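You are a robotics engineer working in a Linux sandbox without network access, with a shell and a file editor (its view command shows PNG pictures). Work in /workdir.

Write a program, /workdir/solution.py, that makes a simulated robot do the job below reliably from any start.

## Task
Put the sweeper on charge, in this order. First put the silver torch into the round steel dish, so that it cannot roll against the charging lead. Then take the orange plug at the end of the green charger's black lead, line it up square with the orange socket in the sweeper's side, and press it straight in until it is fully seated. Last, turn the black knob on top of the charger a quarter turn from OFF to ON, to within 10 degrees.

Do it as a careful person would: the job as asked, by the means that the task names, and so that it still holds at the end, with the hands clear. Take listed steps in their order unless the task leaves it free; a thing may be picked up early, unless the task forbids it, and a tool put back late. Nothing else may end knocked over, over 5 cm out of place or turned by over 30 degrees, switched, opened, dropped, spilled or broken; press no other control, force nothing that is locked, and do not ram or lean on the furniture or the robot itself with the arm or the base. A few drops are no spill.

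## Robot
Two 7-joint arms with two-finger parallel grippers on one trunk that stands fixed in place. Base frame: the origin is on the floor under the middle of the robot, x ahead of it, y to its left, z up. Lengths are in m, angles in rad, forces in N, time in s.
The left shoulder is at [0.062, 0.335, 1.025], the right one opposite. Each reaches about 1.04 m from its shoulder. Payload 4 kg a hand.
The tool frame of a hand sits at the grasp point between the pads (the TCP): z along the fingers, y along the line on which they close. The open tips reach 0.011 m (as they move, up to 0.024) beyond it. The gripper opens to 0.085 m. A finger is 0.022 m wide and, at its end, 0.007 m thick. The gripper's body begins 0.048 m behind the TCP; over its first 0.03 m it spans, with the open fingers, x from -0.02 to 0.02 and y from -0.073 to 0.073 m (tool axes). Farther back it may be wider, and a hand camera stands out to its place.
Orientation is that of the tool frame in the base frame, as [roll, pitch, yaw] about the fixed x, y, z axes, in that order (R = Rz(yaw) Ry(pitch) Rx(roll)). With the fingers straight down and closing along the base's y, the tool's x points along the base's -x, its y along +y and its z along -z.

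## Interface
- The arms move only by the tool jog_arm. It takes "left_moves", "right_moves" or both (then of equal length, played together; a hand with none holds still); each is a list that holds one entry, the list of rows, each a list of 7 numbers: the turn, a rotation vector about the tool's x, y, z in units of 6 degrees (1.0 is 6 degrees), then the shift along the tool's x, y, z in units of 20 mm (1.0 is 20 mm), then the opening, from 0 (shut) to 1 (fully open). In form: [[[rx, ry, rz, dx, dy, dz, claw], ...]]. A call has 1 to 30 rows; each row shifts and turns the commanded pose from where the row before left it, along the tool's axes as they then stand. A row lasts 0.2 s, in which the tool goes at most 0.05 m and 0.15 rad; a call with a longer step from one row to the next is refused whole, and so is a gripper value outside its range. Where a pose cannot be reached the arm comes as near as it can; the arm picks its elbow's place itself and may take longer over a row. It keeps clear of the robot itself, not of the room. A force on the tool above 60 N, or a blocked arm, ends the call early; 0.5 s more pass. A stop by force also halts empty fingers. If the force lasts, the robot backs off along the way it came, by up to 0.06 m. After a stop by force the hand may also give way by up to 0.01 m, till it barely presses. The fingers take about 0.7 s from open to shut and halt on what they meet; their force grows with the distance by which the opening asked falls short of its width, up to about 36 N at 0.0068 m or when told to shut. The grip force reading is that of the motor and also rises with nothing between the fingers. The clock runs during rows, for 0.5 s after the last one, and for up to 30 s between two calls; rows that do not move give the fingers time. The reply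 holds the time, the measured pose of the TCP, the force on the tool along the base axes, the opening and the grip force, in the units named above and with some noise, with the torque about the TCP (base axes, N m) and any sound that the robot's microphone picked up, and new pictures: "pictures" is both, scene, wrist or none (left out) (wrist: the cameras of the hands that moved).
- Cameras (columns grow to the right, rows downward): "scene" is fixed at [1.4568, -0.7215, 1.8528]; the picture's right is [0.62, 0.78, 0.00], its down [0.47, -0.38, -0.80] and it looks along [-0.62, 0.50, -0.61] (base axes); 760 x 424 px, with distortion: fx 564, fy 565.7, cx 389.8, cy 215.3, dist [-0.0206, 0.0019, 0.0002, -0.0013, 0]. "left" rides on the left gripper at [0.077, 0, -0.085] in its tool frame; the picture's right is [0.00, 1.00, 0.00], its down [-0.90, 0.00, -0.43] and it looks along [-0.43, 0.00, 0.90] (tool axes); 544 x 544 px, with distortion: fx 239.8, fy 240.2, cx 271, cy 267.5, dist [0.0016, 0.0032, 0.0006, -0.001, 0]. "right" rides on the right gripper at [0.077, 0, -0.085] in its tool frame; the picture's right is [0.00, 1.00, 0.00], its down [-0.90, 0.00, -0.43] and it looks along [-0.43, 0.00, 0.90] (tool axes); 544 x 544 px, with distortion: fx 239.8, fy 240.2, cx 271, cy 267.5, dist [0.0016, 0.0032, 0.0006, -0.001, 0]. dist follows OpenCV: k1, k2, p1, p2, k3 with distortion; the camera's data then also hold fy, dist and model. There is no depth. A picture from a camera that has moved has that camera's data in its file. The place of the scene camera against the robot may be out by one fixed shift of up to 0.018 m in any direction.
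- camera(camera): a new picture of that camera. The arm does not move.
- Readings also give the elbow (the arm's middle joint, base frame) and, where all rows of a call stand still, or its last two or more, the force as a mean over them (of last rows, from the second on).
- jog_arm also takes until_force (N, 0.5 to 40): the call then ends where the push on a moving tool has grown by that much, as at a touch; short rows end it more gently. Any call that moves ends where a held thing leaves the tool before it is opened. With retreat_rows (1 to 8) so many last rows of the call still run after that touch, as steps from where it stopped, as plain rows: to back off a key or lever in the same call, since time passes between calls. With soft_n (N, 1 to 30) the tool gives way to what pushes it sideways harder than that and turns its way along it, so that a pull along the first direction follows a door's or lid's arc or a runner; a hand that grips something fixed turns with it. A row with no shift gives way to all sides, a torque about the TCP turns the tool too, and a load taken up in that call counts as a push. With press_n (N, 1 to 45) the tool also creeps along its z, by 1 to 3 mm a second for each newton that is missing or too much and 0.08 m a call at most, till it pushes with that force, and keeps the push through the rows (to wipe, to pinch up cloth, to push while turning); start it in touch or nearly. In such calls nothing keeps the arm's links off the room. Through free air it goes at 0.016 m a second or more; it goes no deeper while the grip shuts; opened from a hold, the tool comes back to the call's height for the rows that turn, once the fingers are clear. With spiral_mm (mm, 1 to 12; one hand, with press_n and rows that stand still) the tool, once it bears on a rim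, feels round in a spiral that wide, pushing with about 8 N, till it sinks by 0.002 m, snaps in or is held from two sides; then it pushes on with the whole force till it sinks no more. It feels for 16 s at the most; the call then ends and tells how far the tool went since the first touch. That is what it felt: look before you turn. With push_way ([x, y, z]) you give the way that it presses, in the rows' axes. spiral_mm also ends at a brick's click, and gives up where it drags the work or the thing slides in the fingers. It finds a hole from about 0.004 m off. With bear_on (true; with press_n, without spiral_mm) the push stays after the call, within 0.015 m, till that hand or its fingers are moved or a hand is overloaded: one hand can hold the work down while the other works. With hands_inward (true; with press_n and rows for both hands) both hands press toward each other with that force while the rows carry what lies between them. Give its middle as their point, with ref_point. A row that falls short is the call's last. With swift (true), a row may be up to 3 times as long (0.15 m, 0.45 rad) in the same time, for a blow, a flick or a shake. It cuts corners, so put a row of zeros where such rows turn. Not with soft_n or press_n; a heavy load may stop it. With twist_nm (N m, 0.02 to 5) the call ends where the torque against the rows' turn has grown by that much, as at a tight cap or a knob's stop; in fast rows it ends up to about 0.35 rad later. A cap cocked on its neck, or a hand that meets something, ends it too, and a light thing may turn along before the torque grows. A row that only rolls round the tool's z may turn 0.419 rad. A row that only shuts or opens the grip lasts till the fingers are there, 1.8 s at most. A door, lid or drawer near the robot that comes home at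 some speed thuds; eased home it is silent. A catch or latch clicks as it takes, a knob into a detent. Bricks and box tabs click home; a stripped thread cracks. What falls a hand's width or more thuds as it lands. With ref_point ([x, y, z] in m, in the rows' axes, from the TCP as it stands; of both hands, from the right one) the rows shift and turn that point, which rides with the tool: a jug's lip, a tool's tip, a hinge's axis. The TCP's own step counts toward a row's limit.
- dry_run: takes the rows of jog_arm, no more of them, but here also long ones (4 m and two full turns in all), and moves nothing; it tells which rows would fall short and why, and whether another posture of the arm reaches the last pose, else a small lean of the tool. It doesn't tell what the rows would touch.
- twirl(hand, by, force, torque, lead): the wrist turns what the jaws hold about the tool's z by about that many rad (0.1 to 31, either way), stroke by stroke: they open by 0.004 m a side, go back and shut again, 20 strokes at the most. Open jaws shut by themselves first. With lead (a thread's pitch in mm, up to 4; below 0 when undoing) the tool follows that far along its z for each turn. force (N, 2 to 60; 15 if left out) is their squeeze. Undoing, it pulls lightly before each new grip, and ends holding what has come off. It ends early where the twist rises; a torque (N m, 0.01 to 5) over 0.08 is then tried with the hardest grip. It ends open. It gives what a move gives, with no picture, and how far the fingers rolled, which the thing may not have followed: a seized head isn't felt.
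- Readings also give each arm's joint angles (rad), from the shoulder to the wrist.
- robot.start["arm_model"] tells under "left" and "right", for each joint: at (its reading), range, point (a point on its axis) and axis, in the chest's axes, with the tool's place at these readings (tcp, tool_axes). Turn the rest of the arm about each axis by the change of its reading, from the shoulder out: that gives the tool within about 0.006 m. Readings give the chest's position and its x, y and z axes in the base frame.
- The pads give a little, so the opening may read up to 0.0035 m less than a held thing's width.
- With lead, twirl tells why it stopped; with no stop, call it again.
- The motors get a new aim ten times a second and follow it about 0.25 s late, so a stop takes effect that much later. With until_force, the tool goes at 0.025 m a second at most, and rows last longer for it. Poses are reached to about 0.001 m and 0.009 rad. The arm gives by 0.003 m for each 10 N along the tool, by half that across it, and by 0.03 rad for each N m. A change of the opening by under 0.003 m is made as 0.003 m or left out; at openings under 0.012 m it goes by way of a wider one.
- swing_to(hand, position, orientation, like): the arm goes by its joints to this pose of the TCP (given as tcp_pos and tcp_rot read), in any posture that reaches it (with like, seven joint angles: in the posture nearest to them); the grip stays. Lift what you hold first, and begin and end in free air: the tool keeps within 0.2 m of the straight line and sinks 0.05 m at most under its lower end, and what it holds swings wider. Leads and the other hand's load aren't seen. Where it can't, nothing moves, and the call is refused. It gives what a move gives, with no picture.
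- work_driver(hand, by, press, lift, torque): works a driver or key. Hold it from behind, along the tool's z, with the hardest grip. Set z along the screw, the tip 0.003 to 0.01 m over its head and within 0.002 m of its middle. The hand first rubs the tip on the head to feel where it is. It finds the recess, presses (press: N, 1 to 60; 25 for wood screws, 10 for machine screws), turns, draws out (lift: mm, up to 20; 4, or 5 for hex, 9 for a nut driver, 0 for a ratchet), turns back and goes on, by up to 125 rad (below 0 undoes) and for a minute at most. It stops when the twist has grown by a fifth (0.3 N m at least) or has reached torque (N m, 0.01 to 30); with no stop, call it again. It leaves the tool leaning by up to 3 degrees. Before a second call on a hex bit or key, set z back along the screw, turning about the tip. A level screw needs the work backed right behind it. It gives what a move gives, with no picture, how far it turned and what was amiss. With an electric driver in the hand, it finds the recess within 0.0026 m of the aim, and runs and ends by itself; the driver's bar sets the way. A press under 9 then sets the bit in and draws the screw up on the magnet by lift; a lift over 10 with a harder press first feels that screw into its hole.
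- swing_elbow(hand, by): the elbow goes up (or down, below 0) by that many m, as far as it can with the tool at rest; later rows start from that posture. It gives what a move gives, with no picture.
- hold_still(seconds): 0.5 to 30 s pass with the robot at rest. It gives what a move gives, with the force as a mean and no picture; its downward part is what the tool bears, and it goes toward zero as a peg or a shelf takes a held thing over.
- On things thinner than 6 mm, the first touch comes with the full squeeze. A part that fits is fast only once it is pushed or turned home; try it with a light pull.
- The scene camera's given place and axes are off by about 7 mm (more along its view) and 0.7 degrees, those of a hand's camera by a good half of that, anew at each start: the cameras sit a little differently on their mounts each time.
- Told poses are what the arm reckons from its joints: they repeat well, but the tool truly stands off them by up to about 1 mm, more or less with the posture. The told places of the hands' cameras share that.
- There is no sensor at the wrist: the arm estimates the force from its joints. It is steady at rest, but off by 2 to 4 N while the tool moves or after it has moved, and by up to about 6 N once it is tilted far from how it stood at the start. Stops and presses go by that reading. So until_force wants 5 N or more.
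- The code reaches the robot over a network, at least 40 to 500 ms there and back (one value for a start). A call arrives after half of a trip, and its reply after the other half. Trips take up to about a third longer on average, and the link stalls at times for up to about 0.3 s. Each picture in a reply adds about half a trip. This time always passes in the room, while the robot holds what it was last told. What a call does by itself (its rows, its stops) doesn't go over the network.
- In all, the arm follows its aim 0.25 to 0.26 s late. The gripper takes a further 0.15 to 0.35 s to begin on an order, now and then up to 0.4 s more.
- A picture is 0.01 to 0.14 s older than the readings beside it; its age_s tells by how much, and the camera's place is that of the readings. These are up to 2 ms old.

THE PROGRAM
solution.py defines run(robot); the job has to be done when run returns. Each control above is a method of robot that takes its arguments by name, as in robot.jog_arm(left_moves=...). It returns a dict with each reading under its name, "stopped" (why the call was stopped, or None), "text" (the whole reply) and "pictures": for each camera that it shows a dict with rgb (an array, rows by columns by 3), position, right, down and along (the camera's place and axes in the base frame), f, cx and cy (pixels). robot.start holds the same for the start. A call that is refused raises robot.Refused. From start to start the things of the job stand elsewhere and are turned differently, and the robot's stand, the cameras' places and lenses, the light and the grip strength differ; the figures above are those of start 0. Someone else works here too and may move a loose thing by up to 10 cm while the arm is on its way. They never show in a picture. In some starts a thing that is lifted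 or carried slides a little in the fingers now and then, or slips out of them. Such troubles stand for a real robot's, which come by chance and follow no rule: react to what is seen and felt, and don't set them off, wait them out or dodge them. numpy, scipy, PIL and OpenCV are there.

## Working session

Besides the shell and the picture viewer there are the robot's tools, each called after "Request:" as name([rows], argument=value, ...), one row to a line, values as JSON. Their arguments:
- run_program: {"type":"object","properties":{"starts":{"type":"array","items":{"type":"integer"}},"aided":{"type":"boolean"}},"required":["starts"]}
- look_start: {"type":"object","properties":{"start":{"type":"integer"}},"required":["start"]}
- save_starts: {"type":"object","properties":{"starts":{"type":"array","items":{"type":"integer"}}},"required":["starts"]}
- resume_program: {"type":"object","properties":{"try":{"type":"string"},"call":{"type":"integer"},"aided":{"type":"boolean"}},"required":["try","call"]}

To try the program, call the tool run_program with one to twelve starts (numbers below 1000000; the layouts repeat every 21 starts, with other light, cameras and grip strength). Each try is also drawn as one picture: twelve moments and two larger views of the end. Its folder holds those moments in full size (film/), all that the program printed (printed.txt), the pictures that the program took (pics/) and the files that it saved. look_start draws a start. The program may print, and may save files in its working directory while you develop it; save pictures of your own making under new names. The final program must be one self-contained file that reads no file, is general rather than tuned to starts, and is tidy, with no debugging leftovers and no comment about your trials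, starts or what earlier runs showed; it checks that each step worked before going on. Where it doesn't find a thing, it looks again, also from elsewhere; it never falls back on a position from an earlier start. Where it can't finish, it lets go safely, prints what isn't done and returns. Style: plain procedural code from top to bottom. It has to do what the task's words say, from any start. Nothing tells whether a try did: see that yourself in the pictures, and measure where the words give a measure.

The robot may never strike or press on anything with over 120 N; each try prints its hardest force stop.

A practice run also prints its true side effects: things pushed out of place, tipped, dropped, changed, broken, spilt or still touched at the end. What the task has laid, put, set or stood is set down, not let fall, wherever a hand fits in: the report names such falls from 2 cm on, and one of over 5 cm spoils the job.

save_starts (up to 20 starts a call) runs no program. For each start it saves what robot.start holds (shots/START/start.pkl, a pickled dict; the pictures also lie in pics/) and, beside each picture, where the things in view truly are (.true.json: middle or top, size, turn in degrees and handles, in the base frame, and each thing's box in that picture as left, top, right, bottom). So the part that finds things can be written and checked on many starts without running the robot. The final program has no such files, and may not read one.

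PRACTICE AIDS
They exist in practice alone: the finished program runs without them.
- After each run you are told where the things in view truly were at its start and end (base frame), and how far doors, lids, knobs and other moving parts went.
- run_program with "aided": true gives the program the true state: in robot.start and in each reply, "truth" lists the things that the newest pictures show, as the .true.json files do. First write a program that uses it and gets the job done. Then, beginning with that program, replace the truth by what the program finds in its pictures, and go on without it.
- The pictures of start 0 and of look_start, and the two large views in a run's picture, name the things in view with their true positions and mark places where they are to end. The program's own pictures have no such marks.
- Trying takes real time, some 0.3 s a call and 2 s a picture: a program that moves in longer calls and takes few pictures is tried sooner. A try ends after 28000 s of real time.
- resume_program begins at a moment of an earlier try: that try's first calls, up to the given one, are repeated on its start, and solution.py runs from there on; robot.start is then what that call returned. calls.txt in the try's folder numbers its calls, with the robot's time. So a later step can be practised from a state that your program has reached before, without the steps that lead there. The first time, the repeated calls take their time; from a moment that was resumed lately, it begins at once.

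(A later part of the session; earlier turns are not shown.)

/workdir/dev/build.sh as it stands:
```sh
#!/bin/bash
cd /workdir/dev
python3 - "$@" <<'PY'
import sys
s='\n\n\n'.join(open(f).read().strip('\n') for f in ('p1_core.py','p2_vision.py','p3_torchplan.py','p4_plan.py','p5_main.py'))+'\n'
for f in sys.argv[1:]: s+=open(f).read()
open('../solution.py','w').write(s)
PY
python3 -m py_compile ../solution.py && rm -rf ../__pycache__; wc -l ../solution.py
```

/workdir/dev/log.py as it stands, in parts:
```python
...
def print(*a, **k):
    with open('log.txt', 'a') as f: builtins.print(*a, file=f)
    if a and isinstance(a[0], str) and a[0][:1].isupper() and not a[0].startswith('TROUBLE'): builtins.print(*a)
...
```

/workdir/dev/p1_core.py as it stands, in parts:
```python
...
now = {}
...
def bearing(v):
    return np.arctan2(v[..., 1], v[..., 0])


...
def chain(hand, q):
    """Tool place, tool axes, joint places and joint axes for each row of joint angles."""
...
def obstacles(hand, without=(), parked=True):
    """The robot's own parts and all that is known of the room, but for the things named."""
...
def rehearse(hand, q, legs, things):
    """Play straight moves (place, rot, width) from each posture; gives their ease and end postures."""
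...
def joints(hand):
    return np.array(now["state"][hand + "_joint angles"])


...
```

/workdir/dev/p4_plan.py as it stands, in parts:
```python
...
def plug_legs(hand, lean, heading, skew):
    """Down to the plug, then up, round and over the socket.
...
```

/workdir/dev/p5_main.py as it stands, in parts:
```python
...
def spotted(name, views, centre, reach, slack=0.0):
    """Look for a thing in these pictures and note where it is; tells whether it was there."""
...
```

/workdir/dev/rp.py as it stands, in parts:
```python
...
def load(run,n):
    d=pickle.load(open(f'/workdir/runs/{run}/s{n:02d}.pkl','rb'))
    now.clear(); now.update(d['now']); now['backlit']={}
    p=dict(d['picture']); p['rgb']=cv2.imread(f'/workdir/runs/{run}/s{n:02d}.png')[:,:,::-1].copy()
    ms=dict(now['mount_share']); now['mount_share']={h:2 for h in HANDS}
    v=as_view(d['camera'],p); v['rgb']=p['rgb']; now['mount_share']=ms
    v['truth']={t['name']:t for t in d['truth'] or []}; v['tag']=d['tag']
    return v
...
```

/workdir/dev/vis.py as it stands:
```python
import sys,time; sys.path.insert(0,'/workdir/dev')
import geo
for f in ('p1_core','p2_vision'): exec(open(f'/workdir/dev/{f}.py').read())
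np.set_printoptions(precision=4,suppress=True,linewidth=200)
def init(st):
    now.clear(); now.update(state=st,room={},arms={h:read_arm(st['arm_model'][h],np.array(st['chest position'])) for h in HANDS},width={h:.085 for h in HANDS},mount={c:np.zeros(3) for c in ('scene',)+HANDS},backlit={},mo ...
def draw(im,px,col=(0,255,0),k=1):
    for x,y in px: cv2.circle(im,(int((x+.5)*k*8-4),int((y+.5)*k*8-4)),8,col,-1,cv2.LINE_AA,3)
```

View /workdir/runs/032_start58/film.png

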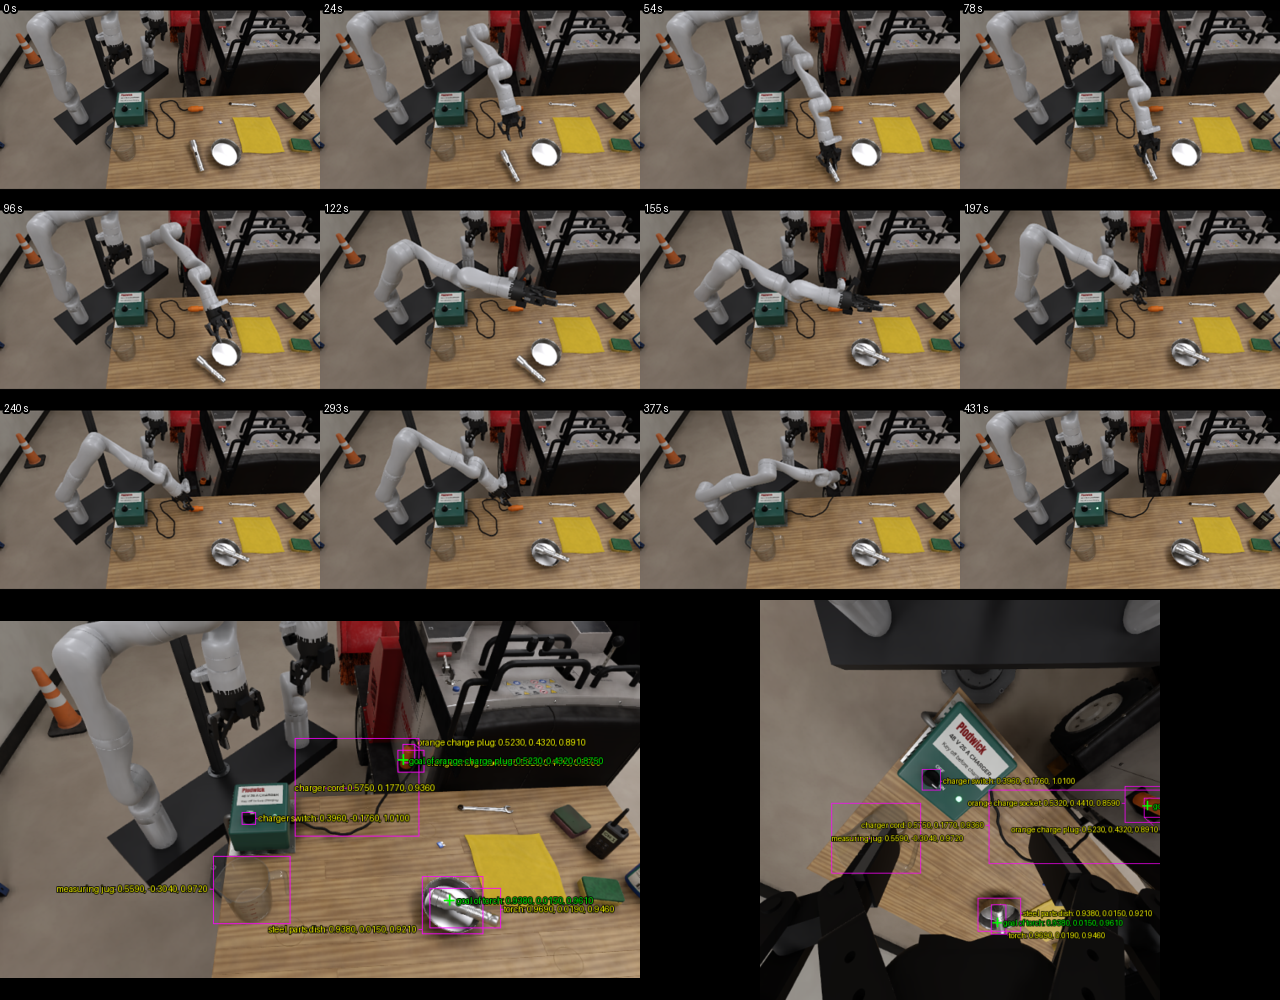

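```bash
cd /workdir; cat dev/log.py; cat dev/brief.sh dev/sum.sh dev/resume.sh dev/rp.py; dev/build.sh log.py
```

```text
import pickle, functools, traceback
np.set_printoptions(precision=4, suppress=True, linewidth=200)
TR = {}; CNT = [0]
import builtins, sys
def print(*a, **k):
    with open('log.txt', 'a') as f: builtins.print(*a, file=f)
    if a and isinstance(a[0], str) and a[0][:1].isupper() and not a[0].startswith('TROUBLE'): builtins.print(*a)
NAMES = {'torch': 'torch', 'dish': 'steel parts dish', 'plug': 'orange charge plug', 'socket': 'orange charge socket', 'charger': 'charger switch'}
def force(hand): return np.array(now["state"][hand + "_wrist_force"])
def _t(): return '%6.1f' % now['state']['time']
def _tr(n):
    t = TR.get(NAMES[n])
    return t and {k: t[k] for k in ('centre', 'yaw', 'tilt', 'foot_top_z', 'now', '_n') if k in t}
def snap(camera):
    r = now['robot'].camera(camera=camera); CNT[0] += 1
    for t in r.get('truth') or []: TR[t['name']] = dict(t, _n=CNT[0])
    import sys
    tag = sys._getframe(1).f_code.co_name
    keep = {k: v for k, v in now.items() if k not in ('robot', 'backlit')}
    keep['state'] = {k: v for k, v in now['state'].items() if k != 'pictures'}
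    p = dict(r['pictures'][camera]); cv2.imwrite('s%02d.png' % CNT[0], np.asarray(p.pop('rgb'))[:, :, ::-1])
    pickle.dump(dict(now=keep, camera=camera, picture=p, truth=r.get('truth'), tag=tag), open('s%02d.pkl' % CNT[0], 'wb'))
    v = as_view(camera, r['pictures'][camera])
    print(_t(), 'snap', CNT[0], camera, tag, *([('mount', now['mount'][camera], round(float(now['mount_share'].get(camera, 0)), 2))] if tag in ('look_at',) else []))
    if tag in ('lay_torch',): print('      TRUE torch', _tr('torch'), 'tcp', pose(camera)[0])
    return v
def _wrap(name, show):
    f = globals()[name]
    @functools.wraps(f)
    def g(*a, **k):
        try: r = f(*a, **k)
        except Trouble as e: print(_t(), name, 'TROUBLE', e); raise
        try: show(r, *a, **k)
        except Exception: traceback.print_exc()
        return r
    globals()[name] = g
def _see(n):
    def show(r, view, *a):
        t = _tr(n); e = ''
        if t:
            c = np.array(t['centre'])
            if n == 'socket': c = c - 0.013 * level(np.radians(t['yaw'] + 90)); c[2] = 0.871
            e = 'err %s' % np.round((r[1] - c) * 1000, 1)
            if n in ('torch', 'plug'): e += ' yaw %.1f tilt %s' % (np.degrees(wrapped(bearing(r[2]) - np.radians(t['yaw'] + 90 * (n == 'plug')))), t['tilt'])
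            if t.get('_n', 0) != CNT[0]: e += ' (old)'
        print('       see', n, view['camera'], '%.2f' % r[0], r[1], '%.0f' % np.degrees(bearing(r[2])), e)
    _wrap('see_' + n, show)
for n in NAMES: _see(n)
def _plan(r, *a):
    print(_t(), 'plan', r and {k: (np.round(v, 2).tolist() if isinstance(v, (float, np.ndarray)) else v) for k, v in r.items() if k not in ('poses', 'index', 'goal')})
for n in ('plan_into_dish', 'plan_turn_on_bench', 'plan_plug', 'plan_knob', 'plan_shove'): _wrap(n, _plan)
def _true_nose():
    t = _tr('plug'); k = _tr('socket')
    if not t or not k: return None
    y, a = np.radians(t['yaw']), np.radians(t['tilt'])
    return np.array(t['centre']), t['tilt'], t['yaw']
def _held(r, view, held):
    p, R = pose(view['camera']); t = _tr('plug')
    print('       held', r[0], 'lean %.1f' % np.degrees(np.arcsin(r[1][2])), 'y %.3f' % r[1][1], 'tilt %.1f' % np.degrees(np.arccos(-(R @ r[1])[2])), t and ('true tilt', t['tilt'], 'err', np.round(1000 * (p + R @ r[0] - t['centre']), 1)))
_wrap('see_held_plug', _held)
_wrap('see_held_torch', lambda r, v, *a: print('       lowest %.3f' % r, 'true', (_tr('torch') or {}).get('foot_top_z'), 'tcp', pose(v['camera'])[0]))
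def _sock(r, views):
    t = _tr('socket'); e = ''
    if t:
        c = np.array(t['centre']) - 0.013 * level(np.radians(t['yaw'] + 90)); c[2] = 0.871; e = np.round(1000 * (r[0] - c), 1)
    print('       socket', r[0], '%.2f' % r[1], 'err', e)
_wrap('measure_socket', _sock)
_wrap('see_plug_in_socket', lambda r, v: print('       seated %.4f' % r, _tr('plug')))
_wrap('see_pointer', lambda r, *a: print('       pointer %.1f' % np.degrees(wrapped(now['angle'] + np.pi - r)), now['knob'], np.degrees(now['angle']), _tr('charger')))
def _jog(r, hand, rows, **o):
    st = now['state']; snd = [l for l in st['text'].split('\n') if l.startswith('heard')]
    if r or snd or o: print(_t(), '  jog', hand, len(rows), o, pose(hand)[0], 'F', force(hand), 'w', st[hand + '_width'], str(r)[:110], snd)
_wrap('jog', _jog)
_wrap('see_rim', lambda r, v, g: print('       rim', r, 'clear %.2f' % values_at(v['clear'], project(v, g + circle(DISH_RADIUS))).mean()) if opening(v['camera'] if v['camera'] in HANDS else 'left') < 0.05 else 0)
_wrap('take', lambda r, name, hand, *a: print(_t(), 'took', name, opening(hand), pose(hand)[0]))
for n in ('enter_socket', 'press_home'): _wrap(n, lambda r, hand, held, *a, n=n: print(_t(), n, r, 'nose', np.round(1000 * nose_offset(hand, held), 1), force(hand)))
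for n in ('stow_torch', 'plug_in', 'switch_on'): _wrap(n, lambda r, n=n: print(_t(), 'DONE', n, _tr('torch') if n == 'stow_torch' else ''))
def _sw(r, hand, start, goal):
    if np.abs(joints(hand) - goal).max() > 0.1: print(_t(), '  swing', r, hand, np.round(joints(hand), 2), np.round(goal, 2))
_wrap('swing', _sw)
_run = run
def run(robot):
    TR.clear(); CNT[0] = 0
    for t in robot.start.get('truth') or []: TR[t['name']] = dict(t, _n=0)
    _run(robot)
#!/bin/bash
for d in /workdir/runs/$1_*; do echo "== ${d##*/}: $(grep -E "plan|TROUBLE|Trying|Not done|Looking|stays|Traceback|Error|DONE stow" $d/log.txt | sed -E "s/.*plan None/-/; s/.*'shove': (\[[^]]*\]).*/SHOVE\1/; s/.*'into_dish': True.*/D/; s/.*'into_dish': False.*/T/; s/.*DROPPED at share/DROP/; s/Trying again, since/!/; s/.*DONE stow_torch \{'centre': ([^]]*\]).*/OK \1/; /since END/d; /TROUBLE/d" | tr '\n' ' ')"; done
#!/bin/bash
for d in /workdir/runs/$1_*; do echo "== $d"; grep -E "enter_socket|lowest|plan|TROUBLE|Trying|Not done|Looking|stays|Traceback|Error|left the tool|rim |DONE stow|seated|swing" $d/log.txt | sed -E "s/'q': \[[^]]*\], //; s/stopped in row/row/" | cut -c1-190; done
#!/bin/bash
# usage: resume.sh RUN SNAP 'python statements'  -> builds a dev solution that starts from that snap's state, prints the call number
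cd /workdir/dev
python3 - "$1" "$2" "$3" <<'PY'
import sys,base64,pickle,re
run,n,code=sys.argv[1],int(sys.argv[2]),sys.argv[3]
d=pickle.load(open(f'/workdir/runs/{run}/s{n:02d}.pkl','rb'))
b=base64.b64encode(pickle.dumps(d['now'])).decode()
body='\n'.join('        '+l for l in code.split('\n'))
open('/tmp/res.py','w').write(f'''
import base64
def run(robot):
    TR.clear(); CNT[0] = {n}
    now.clear(); now.update(pickle.loads(base64.b64decode("{b}"))); now.update(robot=robot, backlit={{}})
    now["state"] = robot.hold_still(seconds=0.5)
    try:
{body}
    except Trouble as e: print('TROUBLE', e)
''')
calls=[l for l in open(f'/workdir/runs/{run}/calls.txt') if 'camera' in l]
print(len(calls),'camera calls; first snap here:',min(int(f[1:3]) for f in __import__('os').listdir(f'/workdir/runs/{run}') if re.match(r's\d\d.pkl',f)))
print(calls[n-1] if n<=len(calls) else calls)
PY
./build.sh log.py /tmp/res.py
import sys,pickle; sys.path.insert(0,'/workdir/dev')
exec(open('/workdir/dev/vis.py').read())
for f in ('p3_torchplan','p4_plan','p5_main'): exec(open(f'/workdir/dev/{f}.py').read())
def load(run,n):
    d=pickle.load(open(f'/workdir/runs/{run}/s{n:02d}.pkl','rb'))
    now.clear(); now.update(d['now']); now['backlit']={}
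    p=dict(d['picture']); p['rgb']=cv2.imread(f'/workdir/runs/{run}/s{n:02d}.png')[:,:,::-1].copy()
    ms=dict(now['mount_share']); now['mount_share']={h:2 for h in HANDS}
    v=as_view(d['camera'],p); v['rgb']=p['rgb']; now['mount_share']=ms
    v['truth']={t['name']:t for t in d['truth'] or []}; v['tag']=d['tag']
    return v
def crop(v,c,half,k,gain=1.0):
    x0,y0=int(c[0])-half,int(c[1])-half
    M=np.array([[k,0,-k*x0+(k-1)/2],[0,k,-k*y0+(k-1)/2]],float)
    im=cv2.warpAffine(v['rgb'][:,:,::-1],M,(2*half*k,2*half*k),flags=cv2.INTER_CUBIC)
    im=np.clip(im.astype(float)*gain,0,255).astype(np.uint8)
    return im,lambda px:(np.atleast_2d(px)@M[:,:2].T+M[:,2])
def dots(im,px,col=(0,255,0)):
    for x,y in px: cv2.circle(im,(int(x*8),int(y*8)),7,col,-1,cv2.LINE_AA,3)
1914 ../solution.py
```

Request:
run_program(starts=[56,57,58,59,60,61], aided=true)

```text
start 56: the program ran to its end; ended at 273 s after 120 calls; force stops 0; side effects: none; picture: runs/033_start56/film.png
truly, at the start (base frame, m): torch middle [0.899, -0.138, 0.922], turned 138.0 degrees; steel parts dish middle [0.926, 0.007, 0.921], turned -45.0 degrees; orange charge plug middle [0.689, 0.109, 0.918], turned -45.0 degrees; orange charge socket middle [0.568, 0.405, 0.859], turned -45.0 degrees; charger switch middle [0.431, -0.212, 1.01], turned to 0.0 degrees (shut 0.0, open 90.0); measuring jug middle [0.594, -0.339, 0.972], turned 55.0 degrees; charger cord middle [0.593, -0.041, 0.905]
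truly, at the end (base frame, m): torch middle [0.955, 0.012, 0.952], turned 179.0 degrees; steel parts dish middle [0.926, 0.007, 0.921], turned -45.0 degrees; orange charge plug middle [0.559, 0.396, 0.891], turned 131.0 degrees; orange charge socket middle [0.568, 0.405, 0.859], turned -45.0 degrees; charger switch middle [0.432, -0.212, 1.01], turned to 89.7 degrees (shut 0.0, open 90.0); charger cord middle [0.603, 0.126, 0.931]; measuring jug middle [0.594, -0.339, 0.972], turned 55.0 degrees
truly, parts that move: charger switch turns from 0 (shut) to 90 (open) degrees: 0 at the start, 0 to 89.7 on the way, 89.7 at the end; blue horn button slides from 0 (shut) to 4 (open) mm: -0 at the start, -0 to -0 on the way, -0 at the end; red parking brake lever turns from 0 (shut) to 100 (open) degrees: -0 at the start, -0 to -0 on the way, -0 at the end; left drive lever turns from 0 (shut) to 12 (open) degrees: 0.1 at the start, 0.1 to 0.1 on the way, 0.1 at the end; outlet flap turns from 0 (shut) to 85 (open) degrees: -0 at the start, -0 to -0 on the way, -0 at the end
Trying again, since the torch slipped out of the fingers.
The sweeper is on charge.

start 57: the program ran to its end; ended at 210 s after 89 calls; force stops 0; side effects: none; picture: runs/033_start57/film.png
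truly, at the start (base frame, m): torch middle [0.87, -0.203, 0.922], turned 49.0 degrees; steel parts dish middle [0.941, -0.019, 0.921], turned 130.0 degrees; orange charge plug middle [0.689, 0.109, 0.918], turned -45.0 degrees; orange charge socket middle [0.568, 0.405, 0.859], turned -45.0 degrees; charger switch middle [0.431, -0.212, 1.01], turned to 0.0 degrees (shut 0.0, open 90.0); measuring jug middle [0.594, -0.339, 0.972], turned 55.0 degrees; charger cord middle [0.593, -0.041, 0.905]
truly, at the end (base frame, m): torch middle [0.919, -0.03, 0.951], turned 38.0 degrees; steel parts dish middle [0.941, -0.019, 0.921], turned 130.0 degrees; orange charge plug middle [0.559, 0.396, 0.891], turned 131.0 degrees; orange charge socket middle [0.568, 0.405, 0.859], turned -45.0 degrees; charger switch middle [0.432, -0.212, 1.01], turned to 90.0 degrees (shut 0.0, open 90.0); charger cord middle [0.603, 0.126, 0.931]; measuring jug middle [0.594, -0.339, 0.972], turned 55.0 degrees
truly, parts that move: charger switch turns from 0 (shut) to 90 (open) degrees: 0 at the start, 0 to 90 on the way, 90 at the end; blue horn button slides from 0 (shut) to 4 (open) mm: -0 at the start, -0 to -0 on the way, -0 at the end; key switch turns from 0 (shut) to 60 (open) degrees: 0 at the start, 0 to 0 on the way, 0 at the end; red parking brake lever turns from 0 (shut) to 100 (open) degrees: -0 at the start, -0 to -0 on the way, -0 at the end; left drive lever turns from 0 (shut) to 12 (open) degrees: 0.1 at the start, 0.1 to 0.1 on the way, 0.1 at the end; outlet flap turns from 0 (shut) to 85 (open) degrees: -0 at the start, -0 to -0 on the way, -0 at the end; left cab door turns from 0 (shut) to 100 (open) degrees: 0 at the start, 0 to 0 on the way, 0 at the end
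Trying again, since the torch slipped out of the fingers.
The sweeper is on charge.

start 58: the program ran to its end; ended at 205 s after 84 calls; force stops 0; side effects: none; picture: runs/033_start58/film.png
truly, at the start (base frame, m): torch middle [0.839, -0.092, 0.922], turned 144.0 degrees; steel parts dish middle [0.938, 0.015, 0.921], turned 125.0 degrees; orange charge plug middle [0.654, 0.145, 0.918], turned -45.0 degrees; orange charge socket middle [0.532, 0.441, 0.859], turned -45.0 degrees; charger switch middle [0.396, -0.176, 1.01], turned to 0.0 degrees (shut 0.0, open 90.0); measuring jug middle [0.559, -0.304, 0.972], turned 55.0 degrees; charger cord middle [0.557, -0.006, 0.905]
truly, at the end (base frame, m): torch middle [0.965, 0.001, 0.952], turned 149.0 degrees; steel parts dish middle [0.938, 0.015, 0.921], turned 125.0 degrees; orange charge plug middle [0.523, 0.432, 0.891], turned -179.0 degrees; orange charge socket middle [0.532, 0.441, 0.859], turned -45.0 degrees; charger switch middle [0.396, -0.176, 1.01], turned to 89.8 degrees (shut 0.0, open 90.0); charger cord middle [0.576, 0.174, 0.939]; measuring jug middle [0.559, -0.304, 0.972], turned 55.0 degrees
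truly, parts that move: charger switch turns from 0 (shut) to 90 (open) degrees: 0 at the start, 0 to 89.8 on the way, 89.8 at the end; blue horn button slides from 0 (shut) to 4 (open) mm: -0 at the start, -0 to -0 on the way, -0 at the end; red parking brake lever turns from 0 (shut) to 100 (open) degrees: -0 at the start, -0 to -0 on the way, -0 at the end; left drive lever turns from 0 (shut) to 12 (open) degrees: 0.1 at the start, 0.1 to 0.1 on the way, 0.1 at the end; outlet flap turns from 0 (shut) to 85 (open) degrees: -0 at the start, -0 to -0 on the way, -0 at the end
Trying again, since the right arm has no free way from where it stands.
The sweeper is on charge.

start 59: the program ran to its end; ended at 173 s after 76 calls; force stops 0; side effects: none; picture: runs/033_start59/film.png
truly, at the start (base frame, m): torch middle [0.869, -0.101, 0.922], turned -37.0 degrees; steel parts dish middle [0.938, 0.033, 0.921], turned 129.0 degrees; orange charge plug middle [0.689, 0.109, 0.918], turned -45.0 degrees; orange charge socket middle [0.568, 0.405, 0.859], turned -45.0 degrees; charger switch middle [0.431, -0.212, 1.01], turned to 0.0 degrees (shut 0.0, open 90.0); measuring jug middle [0.594, -0.339, 0.972], turned 55.0 degrees; charger cord middle [0.593, -0.041, 0.905]
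truly, at the end (base frame, m): torch middle [0.913, 0.035, 0.952], turned -12.0 degrees; steel parts dish middle [0.938, 0.033, 0.921], turned 129.0 degrees; orange charge plug middle [0.558, 0.396, 0.891], turned 131.0 degrees; orange charge socket middle [0.568, 0.405, 0.859], turned -45.0 degrees; charger switch middle [0.432, -0.212, 1.01], turned to 89.9 degrees (shut 0.0, open 90.0); charger cord middle [0.603, 0.126, 0.931]; measuring jug middle [0.594, -0.339, 0.972], turned 55.0 degrees
truly, parts that move: charger switch turns from 0 (shut) to 90 (open) degrees: 0 at the start, 0 to 89.9 on the way, 89.9 at the end; red parking brake lever turns from 0 (shut) to 100 (open) degrees: -0 at the start, -0 to -0 on the way, -0 at the end; left drive lever turns from 0 (shut) to 12 (open) degrees: 0.1 at the start, 0.1 to 0.1 on the way, 0.1 at the end; outlet flap turns from 0 (shut) to 85 (open) degrees: -0 at the start, -0 to -0 on the way, -0 at the end; left cab door turns from 0 (shut) to 100 (open) degrees: 0 at the start, 0 to 0 on the way, 0 at the end
The sweeper is on charge.

start 60: the program ran to its end; ended at 248 s after 102 calls; force stops 0; side effects: none; picture: runs/033_start60/film.png
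truly, at the start (base frame, m): torch middle [0.72, 0.47, 0.922], turned 90.0 degrees; steel parts dish middle [0.767, 0.668, 0.921], turned -66.0 degrees; orange charge plug middle [0.46, 0.565, 0.918], turned 0.0 degrees; orange charge socket middle [0.165, 0.688, 0.859], turned 0.0 degrees; charger switch middle [0.504, 0.155, 1.01], turned to 0.0 degrees (shut 0.0, open 90.0); charger cord middle [0.498, 0.39, 0.905]
truly, at the end (base frame, m): torch middle [0.792, 0.667, 0.952], turned 171.0 degrees; steel parts dish middle [0.767, 0.668, 0.921], turned -66.0 degrees; orange charge plug middle [0.165, 0.675, 0.891], turned -143.0 degrees; orange charge socket middle [0.165, 0.688, 0.859], turned 0.0 degrees; charger switch middle [0.505, 0.156, 1.01], turned to 89.9 degrees (shut 0.0, open 90.0); charger cord middle [0.386, 0.527, 0.938]
truly, parts that move: charger switch turns from 0 (shut) to 90 (open) degrees: 0 at the start, 0 to 89.9 on the way, 89.9 at the end; left drive lever turns from 0 (shut) to 12 (open) degrees: 0.1 at the start, 0.1 to 0.1 on the way, 0.1 at the end
Trying again, since the left arm has no free way from where it stands.
Trying again, since the torch slipped out of the fingers.
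The sweeper is on charge.

start 61: the program ran to its end; ended at 279 s after 103 calls; force stops 0; side effects: none; picture: runs/033_start61/film.png
truly, at the start (base frame, m): torch middle [0.886, -0.169, 0.922], turned -71.0 degrees; steel parts dish middle [0.993, -0.023, 0.921], turned -46.0 degrees; orange charge plug middle [0.689, 0.109, 0.918], turned -45.0 degrees; orange charge socket middle [0.568, 0.405, 0.859], turned -45.0 degrees; charger switch middle [0.431, -0.212, 1.01], turned to 0.0 degrees (shut 0.0, open 90.0); measuring jug middle [0.594, -0.339, 0.972], turned 55.0 degrees; charger cord middle [0.593, -0.041, 0.905]
truly, at the end (base frame, m): torch middle [0.967, -0.025, 0.951], turned 7.0 degrees; steel parts dish middle [0.993, -0.023, 0.921], turned -46.0 degrees; orange charge plug middle [0.559, 0.396, 0.891], turned 132.0 degrees; orange charge socket middle [0.568, 0.405, 0.859], turned -45.0 degrees; charger switch middle [0.432, -0.212, 1.01], turned to 90.0 degrees (shut 0.0, open 90.0); charger cord middle [0.604, 0.126, 0.931]; measuring jug middle [0.594, -0.339, 0.972], turned 55.0 degrees
truly, parts that move: charger switch turns from 0 (shut) to 90 (open) degrees: 0 at the start, 0 to 90 on the way, 90 at the end; red parking brake lever turns from 0 (shut) to 100 (open) degrees: -0 at the start, -0 to -0 on the way, -0 at the end; left drive lever turns from 0 (shut) to 12 (open) degrees: 0.1 at the start, 0.1 to 0.1 on the way, 0.1 at the end; outlet flap turns from 0 (shut) to 85 (open) degrees: -0 at the start, -0 to -0 on the way, -0 at the end
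The sweeper is on charge.
```

```bash
cd /workdir; cp dev/final_v2.py solution.py; for n in 56 57 58 60; do echo "=== $n"; grep -nE "plan|took|TROUBLE|Trying|left the tool|lowest|DONE|stopped in" runs/033_start$n/log.txt | sed -E "s/'q': \[[^]]*\], //" | cut -c1-260; done
```

```text
=== 56
19:  14.2 plan {'hand': 'right', 'score': -0.54, 'grip': [-0.01, -0.84, 0.01, -1.0], 'skew': 0.0, 'roll': 0.3, 'into_dish': True}
25:  50.1 took torch 0.0283 [ 0.9056 -0.1459  0.9332]
26:  52.1   jog right 6 {} [ 0.8985 -0.1491  0.9911] F [0.3 1.6 1.7] w 0.0 stopped in row 6 (right hand): the held thing left the tool; the commanded pose is now the measured one []
27:Trying again, since the torch slipped out of the fingers.
32:  62.8 plan {'hand': 'right', 'score': -0.74, 'grip': [0.01, -0.84, 0.01, -1.0], 'skew': 0.15, 'roll': 0.3, 'into_dish': True}
34:  62.8 plan {'hand': 'right', 'score': 0.01, 'grip': [0.01, -0.84, 0.01, -1.0], 'skew': 0.3, 'roll': 0.15, 'into_dish': False}
40:  82.7 took torch 0.0297 [ 0.9109 -0.1373  0.9336]
42:  89.2   jog right 7 {'until_force': 5} [ 0.8249 -0.1086  0.9344] F [-0.4  1.3  1.8] w 0.029 stopped in row 6 (right hand): the force on the tool changed by as much as was asked; the commanded pose now l []
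46:  97.8 plan {'hand': 'right', 'score': 0.2, 'grip': [0.01, -0.7, 0.01, -1.0], 'skew': 0.0, 'roll': 0.0, 'into_dish': True}
52: 114.3 took torch 0.0301 [ 0.8235 -0.1103  0.9332]
54:       lowest 0.957 true [0.957, 1.011] tcp [ 0.8539 -0.082   0.995 ]
59: 126.4   jog right 9 {'until_force': 5} [0.945  0.0043 0.9616] F [0.4 2.3 2.9] w 0.0301 stopped in row 8 (right hand): the force on the tool changed by as much as was asked; the commanded pose now l []
63: 151.0 DONE stow_torch {'centre': [0.955, 0.012, 0.952], 'yaw': 179.0, 'tilt': 13, 'foot_top_z': [0.912, 0.993], '_n': 13}
64: 151.0 plan {'hand': 'left', 'score': 0.37, 'lean': 0.63, 'heading': 0.79, 'skew': 0}
70: 179.8 took plug 0.0367 [0.6785 0.0979 0.9299]
86: 203.4   jog left 14 {'until_force': 5} [0.5522 0.3892 0.9314] F [-1.9 -0.9 -0.1] w 0.0367 stopped in row 10 (left hand): the force on the tool changed by as much as was asked; the commanded pose now l []
93: 215.4   jog left 21 {'until_force': 20} [0.5513 0.3882 0.9079] F [-6. -2.  0.] w 0.0367 stopped in row 18 (left hand): the force on the tool changed by as much as was asked; the commanded pose now l ['heard: snap']
98: 224.7 DONE plug_in 
99: 224.7 plan {'hand': 'right', 'score': 0.62, 'flip': 0.0}
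108: 266.4 DONE switch_on 
=== 57
19:  14.5 plan {'hand': 'right', 'score': -0.51, 'grip': [-0.01, 0.84, 0.01, 1.0], 'skew': 0.15, 'roll': -0.15, 'into_dish': True}
25:  32.2 took torch 0.0293 [ 0.862  -0.2151  0.9328]
26:  35.3   jog right 1 {} [ 0.8552 -0.2138  0.9929] F [-0.8  1.1 -1.3] w 0.0 stopped in row 1 (right hand): the held thing left the tool; the commanded pose is now the measured one []
27:Trying again, since the torch slipped out of the fingers.
32:  47.8 plan {'hand': 'right', 'score': -0.25, 'grip': [-0.01, 0.84, 0.01, 1.0], 'skew': 0.0, 'roll': -0.15, 'into_dish': True}
38:  66.4 took torch 0.0297 [ 0.8478 -0.2176  0.9314]
40:       lowest 0.959 true [0.961, 1.007] tcp [ 0.8507 -0.2098  0.9934]
45:  77.9   jog right 8 {'until_force': 5} [ 0.9086 -0.0397  0.9654] F [ 1.3  0.7 -0.7] w 0.0297 stopped in row 7 (right hand): the force on the tool changed by as much as was asked; the commanded pose now l []
49:  87.3 DONE stow_torch {'centre': [0.919, -0.03, 0.951], 'yaw': 38.0, 'tilt': 38, 'foot_top_z': [0.903, 0.999], '_n': 9}
50:  87.3 plan {'hand': 'left', 'score': 0.49, 'lean': 0.73, 'heading': 0.79, 'skew': 0}
56: 127.3 took plug 0.0367 [0.6778 0.0986 0.9287]
74: 155.7   jog left 22 {'until_force': 20} [0.5514 0.3889 0.9076] F [ 2.4 -4.8  1.6] w 0.0367 stopped in row 18 (left hand): the force on the tool changed by as much as was asked; the commanded pose now l ['heard: snap']
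79: 164.7 DONE plug_in 
80: 164.7 plan {'hand': 'right', 'score': 0.62, 'flip': 0.0}
90: 202.9 DONE switch_on 
=== 58
19:  11.5 plan {'hand': 'left', 'score': 0.16, 'grip': [0.01, -0.7, 0.01, -1.0], 'skew': 0.0, 'roll': 0.15, 'into_dish': True}
25:  28.4 took torch 0.0295 [ 0.8328 -0.0876  0.9319]
27:       lowest 0.947 true [0.958, 1.011] tcp [ 0.8541 -0.0666  0.9935]
29:       lowest 0.955 true [0.972, 1.026] tcp [ 0.8507 -0.0649  1.0067]
34:  42.2   jog left 10 {'until_force': 5} [0.9538 0.0022 0.9598] F [0.5 0.5 4.2] w 0.0295 stopped in row 10 (left hand): the force on the tool changed by as much as was asked; the commanded pose now l []
38:  50.7 DONE stow_torch {'centre': [0.965, 0.001, 0.952], 'yaw': 149.0, 'tilt': 13, 'foot_top_z': [0.911, 0.993], '_n': 7}
39:  50.7 plan {'hand': 'right', 'score': 0.04, 'lean': 0.73, 'heading': 1.66, 'skew': 0}
42:  73.5 take TROUBLE the right arm has no free way from where it stands
43:Trying again, since the right arm has no free way from where it stands.
47:  93.7 plan {'hand': 'right', 'score': 0.01, 'lean': 0.63, 'heading': 1.66, 'skew': 0}
53: 123.2 took plug 0.0369 [0.6428 0.1332 0.9308]
76: 165.8 DONE plug_in 
77: 165.8 plan {'hand': 'right', 'score': 0.54, 'flip': 0.0}
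86: 197.8 DONE switch_on 
=== 60
19:  12.9 plan {'hand': 'left', 'score': 0.16, 'grip': [0.01, 0.52, 0.01, 1.0], 'skew': 0.0, 'roll': 0.0, 'into_dish': True}
26:  32.0 take TROUBLE the left arm has no free way from where it stands
27:Trying again, since the left arm has no free way from where it stands.
32:  45.1 plan {'hand': 'left', 'score': 0.04, 'grip': [0.01, -0.26, 0.01, -1.0], 'skew': 0.0, 'roll': 0.0, 'into_dish': True}
38:  66.3 took torch 0.03 [0.7231 0.4081 0.9332]
39:  70.8   jog left 7 {} [0.7375 0.4835 0.9949] F [ 0.2 -0.7  1.4] w 0.0 stopped in row 7 (left hand): the held thing left the tool; the commanded pose is now the measured one []
40:Trying again, since the torch slipped out of the fingers.
45:  83.4 plan {'hand': 'left', 'score': 0.03, 'grip': [0.01, -0.26, 0.01, -1.0], 'skew': 0.0, 'roll': 0.15, 'into_dish': True}
51: 103.7 took torch 0.0293 [0.7513 0.4573 0.9332]
53:       lowest 0.956 true [0.95, 1.015] tcp [0.756  0.4875 0.9936]
58: 117.9   jog left 8 {'until_force': 5} [0.7854 0.6605 0.9607] F [0.4 1.4 0.9] w 0.0288 stopped in row 8 (left hand): the force on the tool changed by as much as was asked; the commanded pose now li []
62: 128.3 DONE stow_torch {'centre': [0.792, 0.667, 0.952], 'yaw': 171.0, 'tilt': 38, 'foot_top_z': [0.903, 1.0], '_n': 13}
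63: 128.3 plan {'hand': 'left', 'score': 0.01, 'lean': 0.73, 'heading': 2.35, 'skew': 0}
69: 158.3 took plug 0.0368 [0.4612 0.5488 0.9289]
87: 193.1   jog left 21 {'until_force': 20} [0.1718 0.669  0.9083] F [-0.6  2.5  2.6] w 0.0364 stopped in row 17 (left hand): the force on the tool changed by as much as was asked; the commanded pose now l ['heard: snap']
92: 203.2 DONE plug_in 
93: 203.2 plan {'hand': 'left', 'score': 0.45, 'flip': 3.14}
102: 240.4 DONE switch_on 
```

```bash
cd /workdir; sed -n 36,56p runs/033_start58/log.txt | cut -c1-260; sed -n 17,28p runs/033_start60/log.txt | cut -c1-260
```

```text
       see dish left 1.02 [0.939  0.0175 0.942 ] 0 err [ 1.   2.5 21. ]
       see torch left 1.02 [0.9643 0.0049 0.9489] 150 err [-0.7  3.9 -3.1] yaw 1.1 tilt 13
  50.7 DONE stow_torch {'centre': [0.965, 0.001, 0.952], 'yaw': 149.0, 'tilt': 13, 'foot_top_z': [0.911, 0.993], '_n': 7}
  50.7 plan {'hand': 'right', 'q': [0.57, 0.48, -0.07, 1.54, -0.2, 0.4, 0.32], 'score': 0.04, 'lean': 0.73, 'heading': 1.66, 'skew': 0}
  73.5 snap 8 right take
       see plug right 1.02 [0.6533 0.1445 0.9181] 46 err [-0.7 -0.5  0.1] yaw 1.0 tilt 90
  73.5 take TROUBLE the right arm has no free way from where it stands
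Trying again, since the right arm has no free way from where it stands.
  79.0   jog right 6 {'until_force': 15} [0.5656 0.0622 1.0992] F [ 1.  -0.5  0.1] w 0.0853 None []
  93.7 snap 9 left look_at ('mount', array([-0.003 , -0.0023, -0.0109]), 0.91)
       see plug left 1.03 [0.6557 0.1448 0.918 ] 46 err [ 1.7 -0.2  0. ] yaw 1.0 tilt 90
  93.7 plan {'hand': 'right', 'q': [0.66, 0.54, 0.09, 1.35, -0.28, 0.65, 0.37], 'score': 0.01, 'lean': 0.63, 'heading': 1.66, 'skew': 0}
 112.3 snap 10 right take
       see plug right 1.02 [0.6535 0.1445 0.918 ] 46 err [-0.5 -0.5  0. ] yaw 1.1 tilt 90
 116.1 snap 11 right take
       see plug right 1.05 [0.6531 0.1445 0.9182] 46 err [-0.9 -0.5  0.2] yaw 0.8 tilt 90
 120.1   jog right 11 {'until_force': 9} [0.6423 0.1336 0.9298] F [-0.6 -0.6 -0.6] w 0.0605 None []
 123.2 took plug 0.0369 [0.6428 0.1332 0.9308]
 124.6 snap 12 right plug_in
       held [ 0.0056 -0.0005  0.019 ] lean 35.9 y 0.001 tilt 90.2 ('true tilt', 90, 'err', array([-0.5, -0.1, -0.5]))
 130.5 snap 13 right plug_in
       see dish left 1.08 [0.7674 0.6678 0.942 ] 0 err [ 0.4 -0.2 21. ]
       see torch left 0.97 [0.722  0.4718 0.919 ] 91 err [ 2.   1.8 -3. ] yaw 0.8 tilt 0
  12.9 plan {'hand': 'left', 'q': [0.1, 1.02, -0.04, 0.37, 0.63, 1.8, -1.58], 'score': 0.16, 'grip': [0.01, 0.52, 0.01, 1.0], 'skew': 0.0, 'roll': 0.0, 'into_dish': True}
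  22.0 snap 2 left take
       see torch left 0.94 [0.7199 0.4665 0.919 ] 90 err [-0.1 -3.5 -3. ] yaw 0.3 tilt 0
  26.6 snap 3 left take
       see torch left 0.75 [0.722  0.4022 0.919 ] 90 err [ 1.  -3.8 -3. ] yaw 0.5 tilt 0
  32.0 snap 4 left take
       see torch left 0.94 [0.7208 0.4013 0.919 ] 90 err [-0.2 -4.7 -3. ] yaw -0.3 tilt 0
  32.0 take TROUBLE the left arm has no free way from where it stands
Trying again, since the left arm has no free way from where it stands.
  38.8   jog left 6 {'until_force': 15} [0.683  0.3941 1.1165] F [0.9 1.8 0.2] w 0.0853 None []
```

```bash
cd /workdir; cat > /tmp/t58.py <<'E'
exec(open('/workdir/dev/rp.py').read())
np.set_printoptions(precision=3, suppress=True, linewidth=200)
v=load('033_start58',8)
hand='right'
print('joints',joints(hand),'plug',now['plug'], np.degrees(bearing(now['plug'][1])))
def trace(q,legs,things):
    q=np.array(q,ndmin=2)
    for k,(place,rot,width) in enumerate(legs):
        e,q2=rehearse(hand,q,[(place[None],rot[None],width)],things)
        arm=now['arms'][hand]
        tcp,tool,points,_=chain(hand,q2)
        print(k,'ease %.2f'%e[0],q2[0],'stretch %.3f'%np.linalg.norm(points[0,5]-points[0,1]),'travel',np.minimum(q2-arm['low'],arm['high']-q2).min())
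        q=q2
lean,heading=np.radians(42),now['angle']+np.pi/2+np.radians(50)
things=obstacles(hand,('plug','socket'))
trace(joints(hand),plug_legs(hand,np.array(lean),np.array(heading),0),things)
print()
trace([0.57, 0.48, -0.07, 1.54, -0.2, 0.4, 0.32],plug_legs(hand,np.array(lean),np.array(heading),0),things)
spotted('plug',[v],now['plug'][0],0.13)
print('plug',now['plug'], np.degrees(bearing(now['plug'][1])))
trace(joints(hand),plug_legs(hand,np.array(lean),np.array(heading),0),things)
E
python3 /tmp/t58.py
```

```text
joints [ 0.572  0.485 -0.059  1.534 -0.22   0.408  0.342] plug (array([0.65 , 0.146, 0.918]), array([ 0.709,  0.706, -0.   ])) 44.88489198877736
0 ease 0.65 [ 0.579  0.484 -0.055  1.538 -0.219  0.404  0.335] stretch 0.533 travel 0.9927538847362734
1 ease 0.65 [ 0.587  0.641 -0.068  1.488 -0.226  0.295  0.349] stretch 0.545 travel 1.0428087704665243
2 ease 0.65 [ 0.589  0.731 -0.076  1.451 -0.228  0.241  0.358] stretch 0.554 travel 1.0792635287976866
3 ease 0.65 [ 0.612  0.666 -0.036  1.392 -0.221  0.366  0.328] stretch 0.568 travel 1.139043356174125
4 ease 0.58 [ 0.165  0.847 -0.632  1.622  1.023 -0.298  1.251] stretch 0.510 travel 0.9087403778994292
5 ease 0.57 [ 0.426  0.92  -0.377  0.98   2.602 -0.9    1.33 ] stretch 0.650 travel 0.45222643543054986
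6 ease 0.63 [ 0.791  1.205 -0.23   0.374  2.689 -1.02   0.984] stretch 0.722 travel 0.33896644022372036

0 ease 0.65 [ 0.569  0.484 -0.07   1.538 -0.2    0.403  0.32 ] stretch 0.533 travel 0.9931876433803488
1 ease 0.65 [ 0.58   0.642 -0.078  1.488 -0.205  0.294  0.332] stretch 0.546 travel 1.0431321701827079
2 ease 0.65 [ 0.584  0.731 -0.085  1.451 -0.206  0.24   0.339] stretch 0.554 travel 1.0795311413973048
3 ease 0.65 [ 0.605  0.667 -0.049  1.391 -0.2    0.365  0.311] stretch 0.568 travel 1.1394141935865765
4 ease 0.59 [ 0.177  0.84  -0.609  1.623  1.038 -0.312  1.224] stretch 0.510 travel 0.9082299344428926
5 ease 0.57 [ 0.435  0.917 -0.352  0.98   2.577 -0.906  1.342] stretch 0.650 travel 0.47760954875354145
6 ease 0.63 [ 0.795  1.204 -0.206  0.374  2.664 -1.022  0.989] stretch 0.722 travel 0.33956363744570084
plug (array([0.653, 0.143, 0.918]), array([0.696, 0.718, 0.   ])) 45.90183372202644
0 ease 0.64 [ 0.537  0.49  -0.09   1.53  -0.232  0.412  0.38 ] stretch 0.535 travel 1.0010207691822992
1 ease 0.64 [ 0.552  0.647 -0.098  1.48  -0.236  0.302  0.393] stretch 0.547 travel 1.0507326710430362
2 ease 0.64 [ 0.557  0.736 -0.105  1.444 -0.238  0.249  0.401] stretch 0.556 travel 1.0870396172876788
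3 ease 0.65 [ 0.581  0.671 -0.064  1.384 -0.231  0.373  0.368] stretch 0.570 travel 1.146841241924803
4 ease 0.57 [ 0.09   0.897 -0.767  1.604  1.009 -0.207  1.347] stretch 0.514 travel 0.9269235520955112
5 ease -2.00 [-0.003  1.467 -1.741  1.259  1.198  0.756  2.85 ] stretch 0.595 travel 0.20477793466006844
6 ease -20.74 [ 0.207  1.466 -1.776  1.05   1.228  0.877  3.054] stretch 0.636 travel 0.0
```

```bash
cd /workdir; cat dev/t_plugplan.py; cat dev/vis.py; ls shots | tr '\n' ' '; nproc
```

```text
exec(open('/workdir/dev/vis.py').read())
for f in ('p3_torchplan','p4_plan'): exec(open(f'/workdir/dev/{f}.py').read())
def setup(s):
    st=geo.start(s); init(st); T=geo.truth(s); R,o=geo.frame(s); ang=np.arctan2(R[1,0],R[0,0])
    k=np.array(T['charger switch']['centre']); k[2]=1.0; note_charger(k,ang); note_socket(o+0.871*UP); note_dish(T['steel parts dish']['centre'])
    note_lying('plug',np.array(T['orange charge plug']['centre']),R[:,1],PLUG)
    note_lying('torch',*torch_in_dish(0.0),TORCH)
    return T
if __name__=='__main__' and len(sys.argv)>1 and sys.argv[1]=='table':
  for s in map(int,sys.argv[2:]):
    setup(s); print('start',s,'angle',np.degrees(now['angle']).round(),'socket',now['socket'],'shoulder',now['arms']['left']['point'][1])
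    for lean in np.radians([36,42,48,54]):
      for way in (1,-1):
        row=[]
        for off in (-65,-55,-45,-30,-15,0,15,30,45,55,65):
            heading=np.array([now['angle']+np.pi/2+np.radians(off)]); ln=np.array([lean])
            place,rot=grip_pose(*now['plug'],-0.015,ln,0.0135,1,0*ln); held=plug_in_tool(ln)
            carry=plug_carry_legs(place,rot,held,heading,np.array([way])); seat,goal=over_socket(held,heading,-0.025)
            best='  . '
            for hand in HANDS:
                legs=pick_legs(hand,place,rot,0.06)+carry+[(seat,goal,0.052),(seat-0.09*goal[:,:,2],goal,0.052)]
                p=best_course(hand,legs,np.zeros(1),obstacles(hand,without=('plug','socket')),24)
                if p: best='%s%.1f'%(hand[0],p['ease'])
            row.append(best)
        print('   lean %.0f'%np.degrees(lean),'ccw(right)' if way>0 else 'cw(left)  ',' '.join(row))
import sys,time; sys.path.insert(0,'/workdir/dev')
import geo
for f in ('p1_core','p2_vision'): exec(open(f'/workdir/dev/{f}.py').read())
np.set_printoptions(precision=4,suppress=True,linewidth=200)
def init(st):
    now.clear(); now.update(state=st,room={},arms={h:read_arm(st['arm_model'][h],np.array(st['chest position'])) for h in HANDS},width={h:.085 for h in HANDS},mount={c:np.zeros(3) for c in ('scene',)+HANDS},backlit={},mount_share={}); now["home"]={h:joints(h) for h in HANDS}
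def draw(im,px,col=(0,255,0),k=1):
    for x,y in px: cv2.circle(im,(int((x+.5)*k*8-4),int((y+.5)*k*8-4)),8,col,-1,cv2.LINE_AA,3)
0 1 10 11 12 13 14 15 16 17 18 19 2 20 21 22 23 24 25 26 27 28 29 3 30 31 32 33 34 35 36 37 38 39 4 5 6 7 8 9 2
```

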